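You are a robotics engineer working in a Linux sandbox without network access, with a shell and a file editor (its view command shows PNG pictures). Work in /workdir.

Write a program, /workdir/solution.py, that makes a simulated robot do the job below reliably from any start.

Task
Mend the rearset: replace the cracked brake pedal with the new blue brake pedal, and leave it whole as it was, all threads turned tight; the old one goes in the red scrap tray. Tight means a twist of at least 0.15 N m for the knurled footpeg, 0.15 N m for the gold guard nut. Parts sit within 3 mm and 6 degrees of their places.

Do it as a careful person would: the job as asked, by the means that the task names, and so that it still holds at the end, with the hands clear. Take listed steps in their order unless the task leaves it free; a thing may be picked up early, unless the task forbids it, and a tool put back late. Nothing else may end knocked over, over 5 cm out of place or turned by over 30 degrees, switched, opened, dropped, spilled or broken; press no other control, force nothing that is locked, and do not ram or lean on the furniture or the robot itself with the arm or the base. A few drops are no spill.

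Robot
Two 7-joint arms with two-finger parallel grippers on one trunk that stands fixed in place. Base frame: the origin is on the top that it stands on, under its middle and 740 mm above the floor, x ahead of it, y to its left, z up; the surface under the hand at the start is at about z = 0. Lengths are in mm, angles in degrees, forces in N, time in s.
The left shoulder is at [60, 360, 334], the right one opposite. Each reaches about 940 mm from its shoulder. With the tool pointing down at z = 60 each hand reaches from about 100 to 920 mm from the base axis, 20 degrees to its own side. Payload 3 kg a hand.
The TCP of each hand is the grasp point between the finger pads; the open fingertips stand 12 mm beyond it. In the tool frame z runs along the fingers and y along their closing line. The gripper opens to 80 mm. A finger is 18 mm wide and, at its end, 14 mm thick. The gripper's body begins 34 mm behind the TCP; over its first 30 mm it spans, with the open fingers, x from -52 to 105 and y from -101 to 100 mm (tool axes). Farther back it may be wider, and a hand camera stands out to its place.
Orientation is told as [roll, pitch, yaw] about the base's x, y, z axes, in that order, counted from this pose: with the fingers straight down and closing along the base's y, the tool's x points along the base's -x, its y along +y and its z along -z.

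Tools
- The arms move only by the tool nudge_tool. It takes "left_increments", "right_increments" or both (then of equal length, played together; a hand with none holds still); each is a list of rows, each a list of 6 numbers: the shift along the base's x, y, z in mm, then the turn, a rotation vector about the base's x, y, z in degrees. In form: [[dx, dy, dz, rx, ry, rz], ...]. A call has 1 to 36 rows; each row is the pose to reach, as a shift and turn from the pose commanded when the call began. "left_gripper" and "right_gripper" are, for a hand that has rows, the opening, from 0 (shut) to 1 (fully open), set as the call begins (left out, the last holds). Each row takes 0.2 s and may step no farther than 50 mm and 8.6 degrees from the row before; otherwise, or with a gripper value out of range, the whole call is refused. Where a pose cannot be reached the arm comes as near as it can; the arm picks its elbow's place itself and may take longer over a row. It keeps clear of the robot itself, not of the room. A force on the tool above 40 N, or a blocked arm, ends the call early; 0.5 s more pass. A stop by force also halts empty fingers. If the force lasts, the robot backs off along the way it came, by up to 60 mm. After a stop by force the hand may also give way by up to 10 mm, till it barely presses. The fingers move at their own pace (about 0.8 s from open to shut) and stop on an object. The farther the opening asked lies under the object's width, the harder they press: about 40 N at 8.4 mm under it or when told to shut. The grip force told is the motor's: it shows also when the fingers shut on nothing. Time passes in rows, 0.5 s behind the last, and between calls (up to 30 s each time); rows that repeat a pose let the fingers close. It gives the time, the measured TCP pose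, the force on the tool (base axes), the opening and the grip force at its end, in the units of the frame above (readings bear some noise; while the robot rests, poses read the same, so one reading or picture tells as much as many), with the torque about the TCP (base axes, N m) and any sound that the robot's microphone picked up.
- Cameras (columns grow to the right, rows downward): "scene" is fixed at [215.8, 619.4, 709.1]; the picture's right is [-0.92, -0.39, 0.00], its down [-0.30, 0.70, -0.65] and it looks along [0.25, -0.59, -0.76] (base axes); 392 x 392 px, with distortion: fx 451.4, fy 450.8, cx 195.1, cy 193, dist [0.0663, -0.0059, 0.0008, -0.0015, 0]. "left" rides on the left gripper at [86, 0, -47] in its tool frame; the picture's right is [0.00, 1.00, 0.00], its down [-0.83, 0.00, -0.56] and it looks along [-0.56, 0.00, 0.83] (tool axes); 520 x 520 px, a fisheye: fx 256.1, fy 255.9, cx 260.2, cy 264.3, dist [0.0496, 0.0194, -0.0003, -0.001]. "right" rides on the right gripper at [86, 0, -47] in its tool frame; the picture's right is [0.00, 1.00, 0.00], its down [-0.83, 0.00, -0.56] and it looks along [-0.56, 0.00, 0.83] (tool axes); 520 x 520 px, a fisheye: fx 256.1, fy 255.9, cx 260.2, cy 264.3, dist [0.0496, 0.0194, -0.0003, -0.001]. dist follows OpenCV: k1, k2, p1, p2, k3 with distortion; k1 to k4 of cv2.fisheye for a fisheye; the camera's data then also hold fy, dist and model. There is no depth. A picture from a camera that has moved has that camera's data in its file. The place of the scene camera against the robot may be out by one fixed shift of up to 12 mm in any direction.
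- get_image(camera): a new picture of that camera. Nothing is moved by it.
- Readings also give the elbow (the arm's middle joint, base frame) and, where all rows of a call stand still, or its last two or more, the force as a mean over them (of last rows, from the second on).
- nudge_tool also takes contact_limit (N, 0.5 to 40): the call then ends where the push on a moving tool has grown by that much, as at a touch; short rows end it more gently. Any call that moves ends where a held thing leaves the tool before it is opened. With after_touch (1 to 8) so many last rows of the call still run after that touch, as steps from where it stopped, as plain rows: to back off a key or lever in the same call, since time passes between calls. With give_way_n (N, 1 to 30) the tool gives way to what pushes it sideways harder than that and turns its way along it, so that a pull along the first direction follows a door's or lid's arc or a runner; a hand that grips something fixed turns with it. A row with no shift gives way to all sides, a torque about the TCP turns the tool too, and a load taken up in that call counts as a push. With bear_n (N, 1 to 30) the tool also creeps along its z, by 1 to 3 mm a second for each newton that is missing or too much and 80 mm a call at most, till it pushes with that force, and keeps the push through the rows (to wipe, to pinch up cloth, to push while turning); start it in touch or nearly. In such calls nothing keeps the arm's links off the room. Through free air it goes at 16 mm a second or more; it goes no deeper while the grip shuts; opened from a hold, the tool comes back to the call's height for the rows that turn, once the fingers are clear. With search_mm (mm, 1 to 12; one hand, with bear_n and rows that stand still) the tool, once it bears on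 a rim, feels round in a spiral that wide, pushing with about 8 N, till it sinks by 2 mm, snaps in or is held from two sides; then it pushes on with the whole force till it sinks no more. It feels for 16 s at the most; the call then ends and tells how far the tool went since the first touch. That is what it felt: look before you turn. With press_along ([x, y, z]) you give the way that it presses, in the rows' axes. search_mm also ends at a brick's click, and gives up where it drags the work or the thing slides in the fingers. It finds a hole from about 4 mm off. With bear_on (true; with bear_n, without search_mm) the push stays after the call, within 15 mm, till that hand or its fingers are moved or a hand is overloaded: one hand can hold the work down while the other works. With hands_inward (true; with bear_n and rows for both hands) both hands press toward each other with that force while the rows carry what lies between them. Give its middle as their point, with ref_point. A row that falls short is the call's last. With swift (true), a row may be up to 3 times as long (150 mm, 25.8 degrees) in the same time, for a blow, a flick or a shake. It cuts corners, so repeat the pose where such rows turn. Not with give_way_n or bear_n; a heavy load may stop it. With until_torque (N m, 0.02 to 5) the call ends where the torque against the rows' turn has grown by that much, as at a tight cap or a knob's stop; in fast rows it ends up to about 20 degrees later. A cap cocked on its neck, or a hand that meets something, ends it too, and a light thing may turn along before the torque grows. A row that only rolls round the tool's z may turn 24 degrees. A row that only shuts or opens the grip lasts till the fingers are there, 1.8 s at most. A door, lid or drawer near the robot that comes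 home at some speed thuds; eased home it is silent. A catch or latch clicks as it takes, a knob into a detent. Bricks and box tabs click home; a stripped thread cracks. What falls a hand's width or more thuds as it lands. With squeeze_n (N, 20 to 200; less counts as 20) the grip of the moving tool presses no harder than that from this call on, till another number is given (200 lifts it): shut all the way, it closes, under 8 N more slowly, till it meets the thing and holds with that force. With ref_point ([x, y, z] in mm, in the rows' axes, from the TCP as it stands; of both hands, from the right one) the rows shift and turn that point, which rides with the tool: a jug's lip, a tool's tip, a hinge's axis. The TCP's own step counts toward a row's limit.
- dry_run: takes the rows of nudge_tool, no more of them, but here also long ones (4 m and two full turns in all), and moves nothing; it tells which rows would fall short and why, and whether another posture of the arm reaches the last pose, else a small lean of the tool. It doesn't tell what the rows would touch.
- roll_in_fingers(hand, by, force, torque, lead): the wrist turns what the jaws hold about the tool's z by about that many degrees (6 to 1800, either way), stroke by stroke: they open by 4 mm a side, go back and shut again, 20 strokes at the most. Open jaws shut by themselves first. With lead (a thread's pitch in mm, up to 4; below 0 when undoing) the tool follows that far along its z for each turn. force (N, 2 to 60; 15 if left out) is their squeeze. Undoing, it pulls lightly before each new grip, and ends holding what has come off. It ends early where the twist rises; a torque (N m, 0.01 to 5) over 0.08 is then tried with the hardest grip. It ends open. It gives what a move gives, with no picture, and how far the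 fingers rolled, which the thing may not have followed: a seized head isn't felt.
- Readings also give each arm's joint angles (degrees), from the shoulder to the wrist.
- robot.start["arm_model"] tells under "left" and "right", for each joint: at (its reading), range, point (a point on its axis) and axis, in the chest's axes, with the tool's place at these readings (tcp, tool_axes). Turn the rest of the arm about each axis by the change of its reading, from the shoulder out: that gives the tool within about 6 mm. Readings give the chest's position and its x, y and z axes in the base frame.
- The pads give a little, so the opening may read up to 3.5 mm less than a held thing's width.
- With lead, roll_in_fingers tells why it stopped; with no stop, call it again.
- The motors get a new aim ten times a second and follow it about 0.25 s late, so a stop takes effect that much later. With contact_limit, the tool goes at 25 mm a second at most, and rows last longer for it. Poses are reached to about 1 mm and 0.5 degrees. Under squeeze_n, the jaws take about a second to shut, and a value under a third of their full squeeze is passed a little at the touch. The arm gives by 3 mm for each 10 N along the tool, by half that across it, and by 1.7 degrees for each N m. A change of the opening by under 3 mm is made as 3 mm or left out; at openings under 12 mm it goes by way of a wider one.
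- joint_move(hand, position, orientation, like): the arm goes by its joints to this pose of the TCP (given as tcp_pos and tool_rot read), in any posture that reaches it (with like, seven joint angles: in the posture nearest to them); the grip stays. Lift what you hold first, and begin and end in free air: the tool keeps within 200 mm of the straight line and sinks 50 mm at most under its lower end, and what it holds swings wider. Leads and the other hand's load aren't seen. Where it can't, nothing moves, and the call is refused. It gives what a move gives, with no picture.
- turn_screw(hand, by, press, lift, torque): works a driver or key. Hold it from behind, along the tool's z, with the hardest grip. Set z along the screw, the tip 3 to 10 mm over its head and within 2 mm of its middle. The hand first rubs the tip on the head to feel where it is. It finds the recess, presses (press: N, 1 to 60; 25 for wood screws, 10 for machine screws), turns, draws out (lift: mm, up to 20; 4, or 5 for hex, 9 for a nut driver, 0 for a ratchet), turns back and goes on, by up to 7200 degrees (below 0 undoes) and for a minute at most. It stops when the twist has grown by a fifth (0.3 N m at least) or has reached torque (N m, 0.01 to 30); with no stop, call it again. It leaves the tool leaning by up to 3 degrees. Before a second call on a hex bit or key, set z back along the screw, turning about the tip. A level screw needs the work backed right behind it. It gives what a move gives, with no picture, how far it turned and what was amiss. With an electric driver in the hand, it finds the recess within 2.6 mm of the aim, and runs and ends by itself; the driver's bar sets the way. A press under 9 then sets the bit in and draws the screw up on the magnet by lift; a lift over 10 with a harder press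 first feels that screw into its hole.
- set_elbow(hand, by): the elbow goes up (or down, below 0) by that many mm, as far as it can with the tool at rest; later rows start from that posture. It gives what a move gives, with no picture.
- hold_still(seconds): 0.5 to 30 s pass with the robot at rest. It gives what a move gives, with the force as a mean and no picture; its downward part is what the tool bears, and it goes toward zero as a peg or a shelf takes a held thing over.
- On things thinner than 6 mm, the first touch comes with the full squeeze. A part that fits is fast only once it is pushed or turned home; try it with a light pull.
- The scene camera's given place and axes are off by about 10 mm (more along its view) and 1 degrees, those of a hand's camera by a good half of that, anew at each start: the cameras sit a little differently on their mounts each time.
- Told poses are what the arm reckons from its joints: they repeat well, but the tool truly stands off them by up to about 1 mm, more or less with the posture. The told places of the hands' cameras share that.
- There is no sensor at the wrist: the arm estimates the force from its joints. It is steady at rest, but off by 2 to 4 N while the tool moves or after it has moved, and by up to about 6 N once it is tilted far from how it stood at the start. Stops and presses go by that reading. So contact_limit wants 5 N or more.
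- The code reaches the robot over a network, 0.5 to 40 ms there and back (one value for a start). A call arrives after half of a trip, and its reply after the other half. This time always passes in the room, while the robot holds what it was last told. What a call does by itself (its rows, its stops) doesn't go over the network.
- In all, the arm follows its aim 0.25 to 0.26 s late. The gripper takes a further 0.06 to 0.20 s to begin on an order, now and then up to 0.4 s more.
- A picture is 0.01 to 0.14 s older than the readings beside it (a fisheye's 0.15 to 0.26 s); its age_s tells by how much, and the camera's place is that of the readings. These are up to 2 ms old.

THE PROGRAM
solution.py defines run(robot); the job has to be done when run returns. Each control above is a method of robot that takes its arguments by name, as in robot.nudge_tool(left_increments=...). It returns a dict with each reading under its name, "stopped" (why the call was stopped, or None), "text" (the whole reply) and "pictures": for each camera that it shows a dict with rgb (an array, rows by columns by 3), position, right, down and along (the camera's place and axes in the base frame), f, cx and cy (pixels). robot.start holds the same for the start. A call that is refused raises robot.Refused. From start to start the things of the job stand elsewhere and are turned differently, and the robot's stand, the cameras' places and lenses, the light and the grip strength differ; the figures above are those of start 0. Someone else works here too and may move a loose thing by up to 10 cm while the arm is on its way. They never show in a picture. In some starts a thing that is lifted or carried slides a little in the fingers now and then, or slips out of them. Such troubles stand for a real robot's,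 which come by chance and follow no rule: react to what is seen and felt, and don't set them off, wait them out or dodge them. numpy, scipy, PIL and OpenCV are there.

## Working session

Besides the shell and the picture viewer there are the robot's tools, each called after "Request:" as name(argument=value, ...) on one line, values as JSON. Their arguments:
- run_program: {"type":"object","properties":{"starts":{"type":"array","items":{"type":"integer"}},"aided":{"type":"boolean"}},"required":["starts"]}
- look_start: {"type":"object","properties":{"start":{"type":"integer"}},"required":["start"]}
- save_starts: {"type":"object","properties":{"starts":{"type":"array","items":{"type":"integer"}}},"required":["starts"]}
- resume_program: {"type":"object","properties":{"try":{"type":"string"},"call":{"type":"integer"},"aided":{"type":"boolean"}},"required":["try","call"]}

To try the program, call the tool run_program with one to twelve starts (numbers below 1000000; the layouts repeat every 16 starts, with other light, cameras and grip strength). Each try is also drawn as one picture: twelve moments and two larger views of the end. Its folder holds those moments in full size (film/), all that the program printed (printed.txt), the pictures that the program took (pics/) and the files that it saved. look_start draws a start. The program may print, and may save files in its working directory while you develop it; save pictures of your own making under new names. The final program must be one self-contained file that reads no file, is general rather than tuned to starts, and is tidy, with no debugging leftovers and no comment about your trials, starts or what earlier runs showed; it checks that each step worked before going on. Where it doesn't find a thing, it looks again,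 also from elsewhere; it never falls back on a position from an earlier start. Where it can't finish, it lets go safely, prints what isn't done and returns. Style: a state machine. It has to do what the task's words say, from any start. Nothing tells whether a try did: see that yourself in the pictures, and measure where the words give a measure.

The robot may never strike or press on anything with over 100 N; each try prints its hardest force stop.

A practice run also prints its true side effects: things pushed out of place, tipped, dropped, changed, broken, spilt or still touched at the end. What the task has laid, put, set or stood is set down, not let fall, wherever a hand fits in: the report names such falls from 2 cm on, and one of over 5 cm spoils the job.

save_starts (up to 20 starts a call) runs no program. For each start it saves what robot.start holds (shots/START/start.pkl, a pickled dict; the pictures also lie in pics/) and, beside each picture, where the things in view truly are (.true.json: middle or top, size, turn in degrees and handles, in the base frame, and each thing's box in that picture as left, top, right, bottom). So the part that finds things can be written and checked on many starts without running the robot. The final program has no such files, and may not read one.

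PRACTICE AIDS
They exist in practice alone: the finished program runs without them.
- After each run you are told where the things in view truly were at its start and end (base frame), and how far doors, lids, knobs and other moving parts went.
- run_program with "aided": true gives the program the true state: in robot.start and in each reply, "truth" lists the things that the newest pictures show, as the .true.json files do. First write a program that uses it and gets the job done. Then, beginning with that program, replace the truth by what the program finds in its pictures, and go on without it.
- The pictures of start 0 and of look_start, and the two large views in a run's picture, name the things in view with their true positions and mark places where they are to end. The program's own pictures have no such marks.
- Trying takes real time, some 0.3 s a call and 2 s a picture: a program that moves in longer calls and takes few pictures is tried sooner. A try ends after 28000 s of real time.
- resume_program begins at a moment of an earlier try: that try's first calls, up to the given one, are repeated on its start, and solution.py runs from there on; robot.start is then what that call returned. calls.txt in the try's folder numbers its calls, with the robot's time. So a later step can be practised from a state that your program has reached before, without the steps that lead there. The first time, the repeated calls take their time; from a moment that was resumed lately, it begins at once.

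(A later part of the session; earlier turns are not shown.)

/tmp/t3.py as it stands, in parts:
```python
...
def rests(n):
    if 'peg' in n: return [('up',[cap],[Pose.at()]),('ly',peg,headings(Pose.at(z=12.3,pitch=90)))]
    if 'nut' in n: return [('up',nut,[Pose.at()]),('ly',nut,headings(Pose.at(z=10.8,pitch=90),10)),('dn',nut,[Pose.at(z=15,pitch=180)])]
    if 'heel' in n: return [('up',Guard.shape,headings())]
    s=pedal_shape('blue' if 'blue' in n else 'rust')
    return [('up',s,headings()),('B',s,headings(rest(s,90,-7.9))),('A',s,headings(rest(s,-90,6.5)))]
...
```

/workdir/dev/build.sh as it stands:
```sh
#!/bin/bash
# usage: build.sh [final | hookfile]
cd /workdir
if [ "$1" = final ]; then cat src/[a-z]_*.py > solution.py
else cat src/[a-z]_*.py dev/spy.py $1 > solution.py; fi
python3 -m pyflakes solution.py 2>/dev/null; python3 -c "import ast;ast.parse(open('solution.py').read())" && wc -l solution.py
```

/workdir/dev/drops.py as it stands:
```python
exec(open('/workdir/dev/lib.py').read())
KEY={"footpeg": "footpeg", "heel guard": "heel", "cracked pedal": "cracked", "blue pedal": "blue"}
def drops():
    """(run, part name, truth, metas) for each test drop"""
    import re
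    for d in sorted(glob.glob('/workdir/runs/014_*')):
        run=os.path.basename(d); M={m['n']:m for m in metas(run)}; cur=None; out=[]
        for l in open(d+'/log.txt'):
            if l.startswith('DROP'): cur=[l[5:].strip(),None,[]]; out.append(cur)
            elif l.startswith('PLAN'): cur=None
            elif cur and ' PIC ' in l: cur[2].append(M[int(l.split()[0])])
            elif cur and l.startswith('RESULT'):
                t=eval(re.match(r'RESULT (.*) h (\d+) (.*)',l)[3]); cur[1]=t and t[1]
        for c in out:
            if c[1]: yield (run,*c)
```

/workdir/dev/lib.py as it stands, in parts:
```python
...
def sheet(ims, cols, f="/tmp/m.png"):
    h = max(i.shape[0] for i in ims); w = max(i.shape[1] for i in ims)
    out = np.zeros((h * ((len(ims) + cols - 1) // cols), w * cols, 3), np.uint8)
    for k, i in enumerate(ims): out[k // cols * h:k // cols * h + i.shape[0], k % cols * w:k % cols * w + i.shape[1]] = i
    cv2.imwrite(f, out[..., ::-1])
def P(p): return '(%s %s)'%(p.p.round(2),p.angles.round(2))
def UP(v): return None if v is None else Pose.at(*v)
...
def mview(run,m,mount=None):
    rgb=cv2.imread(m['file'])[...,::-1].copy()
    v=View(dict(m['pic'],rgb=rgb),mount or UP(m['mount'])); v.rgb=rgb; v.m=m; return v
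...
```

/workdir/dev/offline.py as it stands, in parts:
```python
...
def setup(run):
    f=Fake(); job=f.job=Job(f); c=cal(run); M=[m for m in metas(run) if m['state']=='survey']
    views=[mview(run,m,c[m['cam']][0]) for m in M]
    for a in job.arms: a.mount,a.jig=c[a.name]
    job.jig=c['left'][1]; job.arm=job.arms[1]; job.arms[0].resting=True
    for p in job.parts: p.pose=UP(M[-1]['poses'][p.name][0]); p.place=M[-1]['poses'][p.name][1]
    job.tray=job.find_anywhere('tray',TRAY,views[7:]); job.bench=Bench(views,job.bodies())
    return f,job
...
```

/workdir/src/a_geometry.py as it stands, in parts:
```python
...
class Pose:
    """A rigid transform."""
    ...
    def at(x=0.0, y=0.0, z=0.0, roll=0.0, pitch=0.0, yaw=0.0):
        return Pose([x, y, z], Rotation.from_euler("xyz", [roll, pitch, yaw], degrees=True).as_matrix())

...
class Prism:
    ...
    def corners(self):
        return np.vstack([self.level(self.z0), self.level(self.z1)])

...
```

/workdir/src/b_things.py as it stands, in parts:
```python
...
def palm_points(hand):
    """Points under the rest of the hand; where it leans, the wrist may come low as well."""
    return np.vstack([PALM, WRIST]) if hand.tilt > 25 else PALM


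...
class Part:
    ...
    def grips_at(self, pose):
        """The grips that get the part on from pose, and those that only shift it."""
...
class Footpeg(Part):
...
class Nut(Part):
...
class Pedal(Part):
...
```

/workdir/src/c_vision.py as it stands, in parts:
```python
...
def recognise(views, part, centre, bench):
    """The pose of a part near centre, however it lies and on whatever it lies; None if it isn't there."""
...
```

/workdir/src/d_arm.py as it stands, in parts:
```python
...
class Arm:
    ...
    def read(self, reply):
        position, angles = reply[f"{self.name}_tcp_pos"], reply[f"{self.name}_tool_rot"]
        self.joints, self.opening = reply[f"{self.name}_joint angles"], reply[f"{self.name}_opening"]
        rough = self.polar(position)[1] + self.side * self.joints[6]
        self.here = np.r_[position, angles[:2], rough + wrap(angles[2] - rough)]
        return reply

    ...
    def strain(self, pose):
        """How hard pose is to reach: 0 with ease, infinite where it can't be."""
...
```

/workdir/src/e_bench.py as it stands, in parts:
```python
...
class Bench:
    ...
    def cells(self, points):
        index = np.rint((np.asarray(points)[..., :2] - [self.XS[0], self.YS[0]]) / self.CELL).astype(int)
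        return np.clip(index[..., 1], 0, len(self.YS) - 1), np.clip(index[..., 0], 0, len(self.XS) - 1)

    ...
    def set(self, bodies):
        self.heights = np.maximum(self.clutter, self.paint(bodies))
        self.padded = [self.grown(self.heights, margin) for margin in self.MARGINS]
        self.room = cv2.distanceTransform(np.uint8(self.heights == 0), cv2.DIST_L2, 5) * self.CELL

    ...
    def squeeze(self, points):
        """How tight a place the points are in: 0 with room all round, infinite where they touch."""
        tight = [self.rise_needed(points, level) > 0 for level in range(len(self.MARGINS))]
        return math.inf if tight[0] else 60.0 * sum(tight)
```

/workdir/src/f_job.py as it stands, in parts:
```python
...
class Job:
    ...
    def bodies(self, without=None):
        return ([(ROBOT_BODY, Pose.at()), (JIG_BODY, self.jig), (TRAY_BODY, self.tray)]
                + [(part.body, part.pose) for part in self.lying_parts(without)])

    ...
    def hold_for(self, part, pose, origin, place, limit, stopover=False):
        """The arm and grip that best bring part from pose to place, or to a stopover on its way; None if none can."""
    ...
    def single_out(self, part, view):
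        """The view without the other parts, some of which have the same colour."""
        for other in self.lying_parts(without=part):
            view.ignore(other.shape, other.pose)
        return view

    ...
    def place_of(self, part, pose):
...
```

```bash
cd /workdir; cat > /tmp/r1.py <<'EOF'
exec(open('/workdir/dev/drops.py').read())
src=open('/workdir/dev/offline.py').read().split("def picture")[0].split('\n',1)[1]; exec(src)
jobs={}
for run,name,t,ms in drops():
    if len(ms)<3: continue
    if run not in jobs: jobs[run]=setup(run)[1]
    job=jobs[run]; m=ms[-1]
    for p in job.parts: p.pose=UP(m['poses'][p.name][0]); p.place=m['poses'][p.name][1]
    part=job.part=next(p for p in job.parts if p.name==name); part.place='lost'; job.bench.set(job.bodies()); job.arm=next(a for a in job.arms if a.name==m['cam'])
    t0=time.time(); views=[job.single_out(part,mview(run,x)) for x in ms[1:3]]
    pose=recognise(views,part,part.pose.p+[15,-20,0],job.bench)
    s='%s %s true %s tilt %s z %s ->'%(run[4:],name,t['centre'],t['tilt'],t['foot_top_z'])
    if pose:
        place=job.place_of(part,pose); mid=(part.corners.min(0)+part.corners.max(0))/2
        s+=' %s tilt %.0f %s'%(pose(mid).round(1),pose.tilt,place); part.pose=pose; part.place=place; job.bench.set(job.bodies(without=part))
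        for limit,aside in itertools.product((300,math.inf),(False,True)):
            h=job.hold_for(part,pose,place,'table',limit,aside)
            if h: s+=' | %s %s %s hand %s stance %.0f'%(limit,aside,h[0].name,P(pose*h[1].hand),h[1].stance.tilt); break
    print(s,'%.1fs'%(time.time()-t0))
EOF
python3 /tmp/r1.py
```

```text
start11 footpeg true [387.0, -56.0, 12.0] tilt 90 z [-5.0, 30.0] -> [387.6 -56.8  12.3] tilt 90 astray 0.8s
start11 guard nut 1 true [147.0, 118.0, 10.0] tilt 90 z [-4.0, 25.0] -> [147.5 118.2  10.8] tilt 90 astray 0.9s
start15 cracked pedal true [415.0, -287.0, 34.0] tilt 7 z [0.0, 68.0] -> [ 414.5 -287.2   34.2] tilt 8 astray | 300 False right hand ([ 418.2  -250.22   20.63] [-1.43  7.38 82.82]) stance 0 1.9s
start16 blue pedal true [289.0, -305.0, 16.0] tilt 90 z [-16.0, 48.0] -> [ 289.1 -306.2   16.1] tilt 90 astray 1.2s
start16 footpeg true [432.0, -54.0, 12.0] tilt 90 z [-5.0, 30.0] -> [431.2 -54.1  12.3] tilt 90 astray 2.0s
start16 guard nut 2 true [381.0, -70.0, 10.0] tilt 90 z [-4.0, 25.0] -> [381.6 -69.8  10.8] tilt 90 astray 0.8s
start17 footpeg true [368.0, 65.0, 12.0] tilt 90 z [-5.0, 30.0] -> [368.6  65.   12.3] tilt 90 astray 1.7s
start21 footpeg true [391.0, -2.0, 12.0] tilt 90 z [-5.0, 30.0] -> [391.6  -1.9  12.3] tilt 90 astray 1.6s
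start24 footpeg true [434.0, 41.0, 12.0] tilt 90 z [-5.0, 30.0] -> [433.7  41.5  12.3] tilt 90 astray 0.5s
start24 guard nut 1 true [434.0, -137.0, 8.0] tilt 180 z [0.0, 15.0] -> [ 434.2 -136.6    6.8] tilt 180 astray | 300 True left hand ([ 434.18 -136.56   13.  ] [0.   0.   3.87]) stance 180 14.2s
start24 cracked pedal true [489.0, 256.0, 33.0] tilt 7 z [-1.0, 67.0] -> [489.2 256.7  32.3] tilt 7 astray | 300 False left hand ([474.91 222.12  19.32] [  -3.33    6.35 -113.47]) stance 0 3.1s
start26 footpeg true [435.0, 21.0, 12.0] tilt 90 z [-5.0, 30.0] -> [435.3  21.3  12.3] tilt 90 astray 1.9s
start7 guard nut 1 true [395.0, 227.0, 8.0] tilt 180 z [0.0, 15.0] -> [395.8 226.9   6.8] tilt 180 astray | inf False left hand ([395.81 226.93  15.61] [ 0.   50.   29.16]) stance 110 1.1s
```

```bash
cd /workdir; cat > /tmp/r2.py <<'EOF'
exec(open('/workdir/dev/lib.py').read())
for part,pose in ((Footpeg('f',None),Pose.at(400,0,12.3,pitch=90,yaw=30)),(Nut('n',None),Pose.at(400,0,10.8,pitch=90,yaw=30)),(Nut('n',None),Pose.at(400,0,14,pitch=180))):
    a,b=part.grips_at(pose); print(len(a),len(b))
    for g in a+b: print(P(pose*g.hand),P(g.hand),P(g.stance),'%.0f'%g.stance.tilt, P(g.stance*g.hand))
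p=Pedal('p','blue')
for sh,st in p.rests[1:]:
    pose=st[0]; a,b=p.grips_at(pose); print(len(a),len(b))
    for g in a+b: print(P(pose*g.hand),P(g.stance),'%.0f'%g.stance.tilt, P(g.stance*g.hand))
EOF
python3 /tmp/r2.py
```

```text
2 2
([453.69  31.    16.15] [-0. 45. 30.]) ([-3.85  0.   62.  ] [  0. -45.  -0.]) ([0.   0.   0.22] [-0. -1.  0.]) 1 ([-4.93  0.   62.14] [  0. -46.  -0.])
([453.69  31.    15.91] [ 0. 50. 30.]) ([-3.61  0.   62.  ] [ -0. -40.   0.]) ([0. 0. 0.] [ 0.  0. -0.]) 0 ([-3.61 -0.   62.  ] [  0. -40.  -0.])
([453.69  31.    13.3 ] [ 0.  0. 30.]) ([-1.  0. 62.] [ -0. -90.   0.]) ([ 0.   0.  12.5] [-30.  90.   0.]) 90 ([53.69 31.   13.5 ] [ 0.  0. 30.])
([453.69  31.    13.3 ] [   0.    0. -150.]) ([-1.  0. 62.] [-180.   90.    0.]) ([ 0.   0.  12.5] [-30.  90.   0.]) 90 ([53.69 31.   13.5 ] [   0.    0. -150.])
3 2
([407.79   4.5   16.15] [-0. 45. 30.]) ([-5.35  0.    9.  ] [  0. -45.  -0.]) ([0.   0.   3.94] [-0. 25.  0.]) 25 ([-1.04  0.   14.35] [  0. -20.  -0.])
([407.79   4.5   15.91] [ 0. 50. 30.]) ([-5.11  0.    9.  ] [ -0. -40.   0.]) ([0.   0.   4.15] [ 0. 20. -0.]) 20 ([-1.72 -0.   14.35] [  0. -20.  -0.])
([407.79   4.5   15.22] [   0.  -15. -150.]) ([-4.42  0.    9.  ] [   0.   75. -180.]) ([0.   0.   4.58] [  0.  25. 180.]) 25 ([ 0.2   0.   14.61] [-0. 50. -0.])
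([407.79   4.5   13.3 ] [ 0.  0. 30.]) ([-2.5  0.   9. ] [ -0. -90.   0.]) ([ 0.  0. 11.] [-30.  90.   0.]) 90 ([ 7.79  4.5  13.5 ] [ 0.  0. 30.])
([407.79   4.5   13.3 ] [   0.    0. -150.]) ([-2.5  0.   9. ] [-180.   90.    0.]) ([ 0.  0. 11.] [-30.  90.   0.]) 90 ([ 7.79  4.5  13.5 ] [   0.    0. -150.])
12 12
([400.     0.    15.61] [ 0. 50.  0.]) ([ 0.    0.   -1.61] [180. -50. 180.]) ([ 0.   0.  14.9] [180.  70. 180.]) 110 ([-1.51  0.   15.45] [  0. -20.   0.])
([400.     0.    15.61] [ 0. 50. 30.]) ([ 0.    0.   -1.61] [-180.  -50.  150.]) ([ 0.    0.   15.16] [126.05  54.47 120.64]) 110 ([-1.51  0.   15.71] [  0. -20.  -0.])
([400.     0.    15.61] [-0. 50. 60.]) ([ 0.    0.   -1.61] [-180.  -50.  120.]) ([ 0.    0.   15.28] [112.8   28.02 101.17]) 110 ([-1.51  0.   15.83] [ -0. -20.   0.])
([400.     0.    15.61] [-0. 50. 90.]) ([ 0.    0.   -1.61] [180. -50.  90.]) ([ 0.    0.   15.27] [110.   0.  90.]) 110 ([-1.51  0.   15.82] [ -0. -20.   0.])
([400.     0.    15.61] [  0.  50. 120.]) ([ 0.    0.   -1.61] [-180.  -50.   60.]) ([ 0.    0.   15.12] [112.8  -28.02  78.83]) 110 ([-1.51  0.   15.67] [  0. -20.  -0.])
([400.     0.    15.61] [  0.  50. 150.]) ([ 0.    0.   -1.61] [180. -50.  30.]) ([ 0.    0.   15.22] [126.05 -54.47  59.36]) 110 ([-1.51  0.   15.77] [  0. -20.   0.])
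([400.     0.    15.61] [  0.  50. 180.]) ([ 0.    0.   -1.61] [180. -50.   0.]) ([ 0.    0.   15.28] [180. -70.   0.]) 110 ([-1.51  0.   15.83] [  0. -20.  -0.])
([400.     0.    15.61] [   0.   50. -150.]) ([ 0.    0.   -1.61] [180. -50. -30.]) ([ 0.    0.   15.22] [-126.05  -54.47  -59.36]) 110 ([-1.51 -0.   15.77] [ -0. -20.   0.])
([400.     0.    15.61] [   0.   50. -120.]) ([ 0.    0.   -1.61] [180. -50. -60.]) ([ 0.    0.   15.12] [-112.8   -28.02  -78.83]) 110 ([-1.51 -0.   15.67] [ -0. -20.  -0.])
([400.     0.    15.61] [ -0.  50. -90.]) ([ 0.    0.   -1.61] [180. -50. -90.]) ([ 0.    0.   15.27] [-110.    0.  -90.]) 110 ([-1.51 -0.   15.82] [ -0. -20.   0.])
([400.     0.    15.61] [  0.  50. -60.]) ([ 0.    0.   -1.61] [ 180.  -50. -120.]) ([ 0.    0.   15.28] [-112.8    28.02 -101.17]) 110 ([-1.51 -0.   15.83] [  0. -20.  -0.])
([400.     0.    15.61] [  0.  50. -30.]) ([ 0.    0.   -1.61] [ 180.  -50. -150.]) ([ 0.    0.   15.16] [-126.05   54.47 -120.64]) 110 ([-1.51 -0.   15.71] [  0. -20.  -0.])
([400.   0.  13.] [0. 0. 0.]) ([0. 0. 1.] [180.   0. 180.]) ([ 0.   0.  14.5] [180.   0. 180.]) 180 ([ 0.   0.  13.5] [0. 0. 0.])
([400.   0.  13.] [ 0.  0. 30.]) ([0. 0. 1.] [-180.   -0.  150.]) ([ 0.   0.  14.5] [180.   0. 180.]) 180 ([ 0.   0.  13.5] [ 0.  0. 30.])
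([400.   0.  13.] [ 0.  0. 60.]) ([0. 0. 1.] [180.   0. 120.]) ([ 0.   0.  14.5] [180.   0. 180.]) 180 ([ 0.   0.  13.5] [ 0.  0. 60.])
([400.   0.  13.] [ 0.  0. 90.]) ([0. 0. 1.] [-180.    0.   90.]) ([ 0.   0.  14.5] [180.   0. 180.]) 180 ([ 0.   0.  13.5] [ 0.  0. 90.])
([400.   0.  13.] [  0.   0. 120.]) ([0. 0. 1.] [180.   0.  60.]) ([ 0.   0.  14.5] [180.   0. 180.]) 180 ([ 0.   0.  13.5] [  0.   0. 120.])
([400.   0.  13.] [  0.   0. 150.]) ([0. 0. 1.] [180.   0.  30.]) ([ 0.   0.  14.5] [180.   0. 180.]) 180 ([ 0.   0.  13.5] [  0.   0. 150.])
([400.   0.  13.] [  0.   0. 180.]) ([0. 0. 1.] [180.   0.   0.]) ([ 0.   0.  14.5] [180.   0. 180.]) 180 ([ 0.   0.  13.5] [  0.   0. 180.])
([400.   0.  13.] [   0.    0. -150.]) ([0. 0. 1.] [180.   0. -30.]) ([ 0.   0.  14.5] [180.   0. 180.]) 180 ([ 0.   0.  13.5] [   0.    0. -150.])
([400.   0.  13.] [   0.    0. -120.]) ([0. 0. 1.] [180.   0. -60.]) ([ 0.   0.  14.5] [180.   0. 180.]) 180 ([ 0.   0.  13.5] [   0.    0. -120.])
([400.   0.  13.] [  0.   0. -90.]) ([0. 0. 1.] [180.   0. -90.]) ([ 0.   0.  14.5] [180.   0. 180.]) 180 ([ 0.   0.  13.5] [  0.   0. -90.])
([400.   0.  13.] [  0.   0. -60.]) ([0. 0. 1.] [-180.    0. -120.]) ([ 0.   0.  14.5] [180.   0. 180.]) 180 ([ 0.   0.  13.5] [  0.   0. -60.])
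([400.   0.  13.] [  0.   0. -30.]) ([0. 0. 1.] [-180.    0. -150.]) ([ 0.   0.  14.5] [180.   0. 180.]) 180 ([ 0.   0.  13.5] [  0.   0. -30.])
2 2
([122.89 -37.    24.27] [ -0.  45. -90.]) ([0.   0.   2.86] [10.9  -1.5  97.76]) 11 ([ -2.05 122.89  40.95] [  0. -34.   0.])
([122.89 -37.    24.27] [  0.  50. -90.]) ([0.   0.   1.57] [ 5.94 -0.82 97.86]) 6 ([ -5.36 122.89  39.33] [  0. -34.  -0.])
([122.89 -37.    24.27] [  0.   0. -90.]) ([ 0.  0. 15.] [90.  -7.9  0. ]) 90 ([122.89 -37.    24.27] [  0.   0. -90.])
([122.89 -37.    24.27] [ 0.  0. 90.]) ([ 0.  0. 15.] [90.  -7.9  0. ]) 90 ([122.89 -37.    24.27] [ 0.  0. 90.])
2 2
([123.08  37.    16.35] [ 0. 45. 90.]) ([0.   0.   2.86] [-10.93   1.24 -83.62]) 11 ([   5.72 -123.08   39.44] [ -0. -34.   0.])
([123.08  37.    16.11] [-0. 50. 90.]) ([0.   0.   1.57] [ -5.96   0.68 -83.54]) 6 ([   2.75 -123.08   38.48] [ -0. -34.   0.])
([123.08  37.    13.5 ] [ 0.  0. 90.]) ([ 0.    0.   14.99] [-90.    6.5   0. ]) 90 ([123.08  37.    13.5 ] [ 0.  0. 90.])
([123.08  37.    13.5 ] [  0.   0. -90.]) ([ 0.    0.   14.99] [-90.    6.5   0. ]) 90 ([123.08  37.    13.5 ] [  0.   0. -90.])/tmp/r2.py:4: UserWarning: Gimbal lock detected. Setting third angle to zero since it is not possible to uniquely determine all angles.
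  for g in a+b: print(P(pose*g.hand),P(g.hand),P(g.stance),'%.0f'%g.stance.tilt, P(g.stance*g.hand))
```

```bash
cd /workdir; cat >> /tmp/r1.py <<'EOF'
    if pose and not h:
        a,b=part.grips_at(pose)
        print('   grips',len(a),len(b),pose.tilt,P(pose))
        for g in a[:3]:
            hand=pose*g.hand
            print('    ',P(hand),[round(arm.strain(hand),0) for arm in job.arms],job.bench.squeeze(hand(palm_points(hand))),job.bench.squeeze(hand(g.fingers)))
EOF
python3 /tmp/r1.py 2>&1 | head -30
```

```text
/tmp/r1.py:22: UserWarning: Gimbal lock detected. Setting third angle to zero since it is not possible to uniquely determine all angles.
  print('   grips',len(a),len(b),pose.tilt,P(pose))
start11 footpeg true [387.0, -56.0, 12.0] tilt 90 z [-5.0, 30.0] -> [387.6 -56.8  12.3] tilt 90 astray 0.8s
   grips 2 2 89.99999999999999 ([407.46 -22.08  12.3 ] [119.7  90.    0. ])
     ([376.74 -75.93  16.15] [   0.    45.  -119.7]) [inf, 72.0] inf inf
     ([376.74 -75.93  15.91] [  -0.    50.  -119.7]) [inf, 79.0] inf inf
start11 guard nut 1 true [147.0, 118.0, 10.0] tilt 90 z [-4.0, 25.0] -> [147.5 118.2  10.8] tilt 90 astray 0.8s
   grips 3 2 89.99999999999999 ([142.23 123.24  10.8 ] [43.61 90.    0.  ])
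     ([148.75 117.03  16.15] [ -0.    45.   -43.61]) [inf, 132.0] inf inf
     ([148.75 117.03  15.91] [ -0.    50.   -43.61]) [inf, 143.0] inf inf
     ([148.75 117.03  15.22] [  0.   -15.   136.39]) [0, inf] inf inf
start15 cracked pedal true [415.0, -287.0, 34.0] tilt 7 z [0.0, 68.0] -> [ 414.5 -287.2   34.2] tilt 8 astray | 300 False right hand ([ 418.2  -250.22   20.63] [-1.43  7.38 82.82]) stance 0 1.9s
start16 blue pedal true [289.0, -305.0, 16.0] tilt 90 z [-16.0, 48.0] -> [ 289.1 -306.2   16.1] tilt 90 astray 1.2s
   grips 2 2 90.0 ([ 285.05 -261.59   15.  ] [ 90.    -7.9  -54.39])
     ([ 326.53 -383.05   24.27] [   0.     45.   -144.39]) [inf, inf] inf 0.0
     ([ 326.53 -383.05   24.27] [   0.     50.   -144.39]) [inf, inf] inf 0.0
start16 footpeg true [432.0, -54.0, 12.0] tilt 90 z [-5.0, 30.0] -> [431.2 -54.1  12.3] tilt 90 astray 2.0s
   grips 2 2 89.99999999999999 ([397.9  -31.94  12.3 ] [33.64 90.    0.  ])
     ([449.52 -66.29  16.15] [  0.    45.   -33.64]) [79.0, 138.0] inf 60.0
     ([449.52 -66.29  15.91] [ -0.    50.   -33.64]) [85.0, 178.0] inf 60.0
start16 guard nut 2 true [381.0, -70.0, 10.0] tilt 90 z [-4.0, 25.0] -> [381.6 -69.8  10.8] tilt 90 astray 0.8s
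   grips 3 2 89.99999999999999 ([379.72 -76.84  10.8 ] [-75.18  90.     0.  ])
     ([382.03 -68.14  16.15] [-0.   45.   75.18]) [124.0, inf] inf inf
     ([382.03 -68.14  15.91] [-0.   50.   75.18]) [135.0, inf] inf inf
     ([382.03 -68.14  15.22] [   0.    -15.   -104.82]) [inf, 0] inf inf
start17 footpeg true [368.0, 65.0, 12.0] tilt 90 z [-5.0, 30.0] -> [368.6  65.   12.3] tilt 90 astray 1.7s
   grips 2 2 89.99999999999999 ([369.63  25.02  12.3 ] [-91.6  90.    0. ])
     ([367.9   87.    16.15] [-0.  45.  91.6]) [119.0, inf] inf inf
     ([367.9   87.    15.91] [-0.  50.  91.6]) [130.0, inf] inf inf
start21 footpeg true [391.0, -2.0, 12.0] tilt 90 z [-5.0, 30.0] -> [391.6  -1.9  12.3] tilt 90 astray 1.7s
```

```bash
cd /workdir; cat >> /tmp/r1.py <<'EOF'
        h_=job.bench.heights; im=cv2.applyColorMap(np.uint8(np.clip(np.sqrt(h_/280)*255,0,255)),cv2.COLORMAP_VIRIDIS)[...,::-1]
        im=cv2.resize(im,None,fx=2.5,fy=2.5,interpolation=cv2.INTER_NEAREST).copy(); px=lambda p:np.int32(np.round((np.asarray(p)[...,:2]-[-100,-850])/2+1))
        hand=pose*a[0].hand
        for q in hand(np.vstack([palm_points(hand),a[0].fingers])):
            bad=job.bench.padded[0][job.bench.cells(q)]>q[2]; cv2.circle(im,tuple(px(q).tolist()),1,(255,0,0) if bad else (255,255,255),-1)
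        globals().setdefault('ims',[]).append(im[170:680,40:400].transpose(1,0,2)[::-1,::-1])
sheet(ims,3)
EOF
python3 /tmp/r1.py >/dev/null 2>&1
```

```text
(no output)
```

View /tmp/m.png

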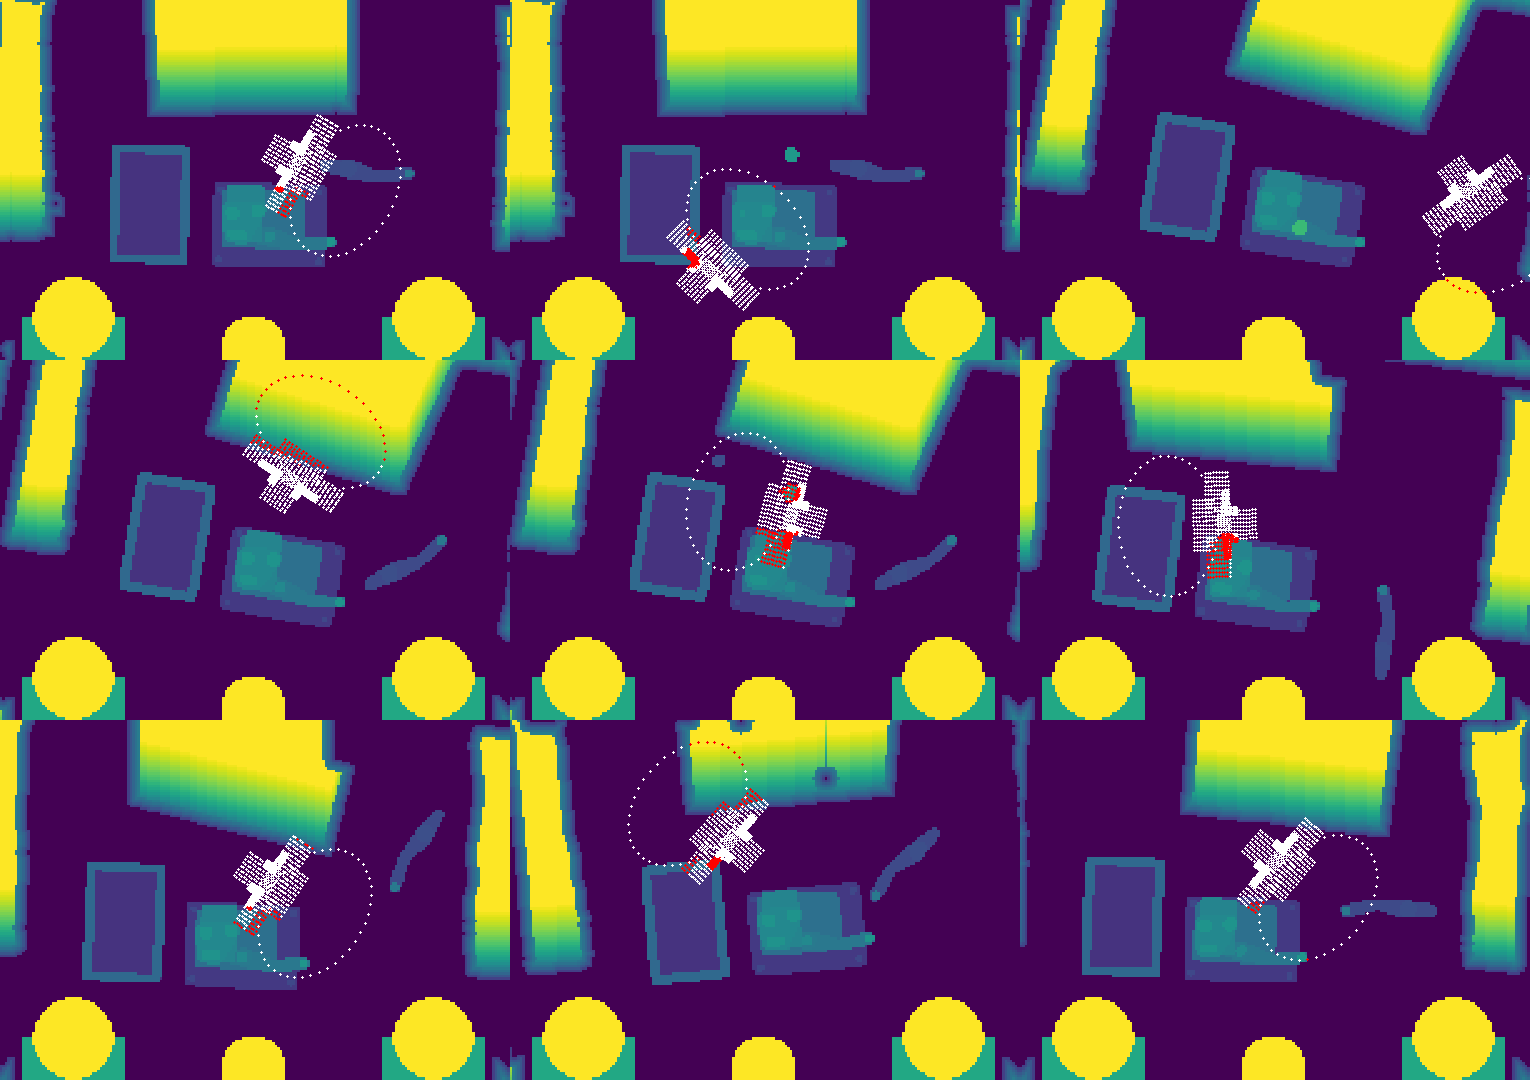

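```bash
cd /workdir; dev/build.sh
```

```text
1373 solution.py
```

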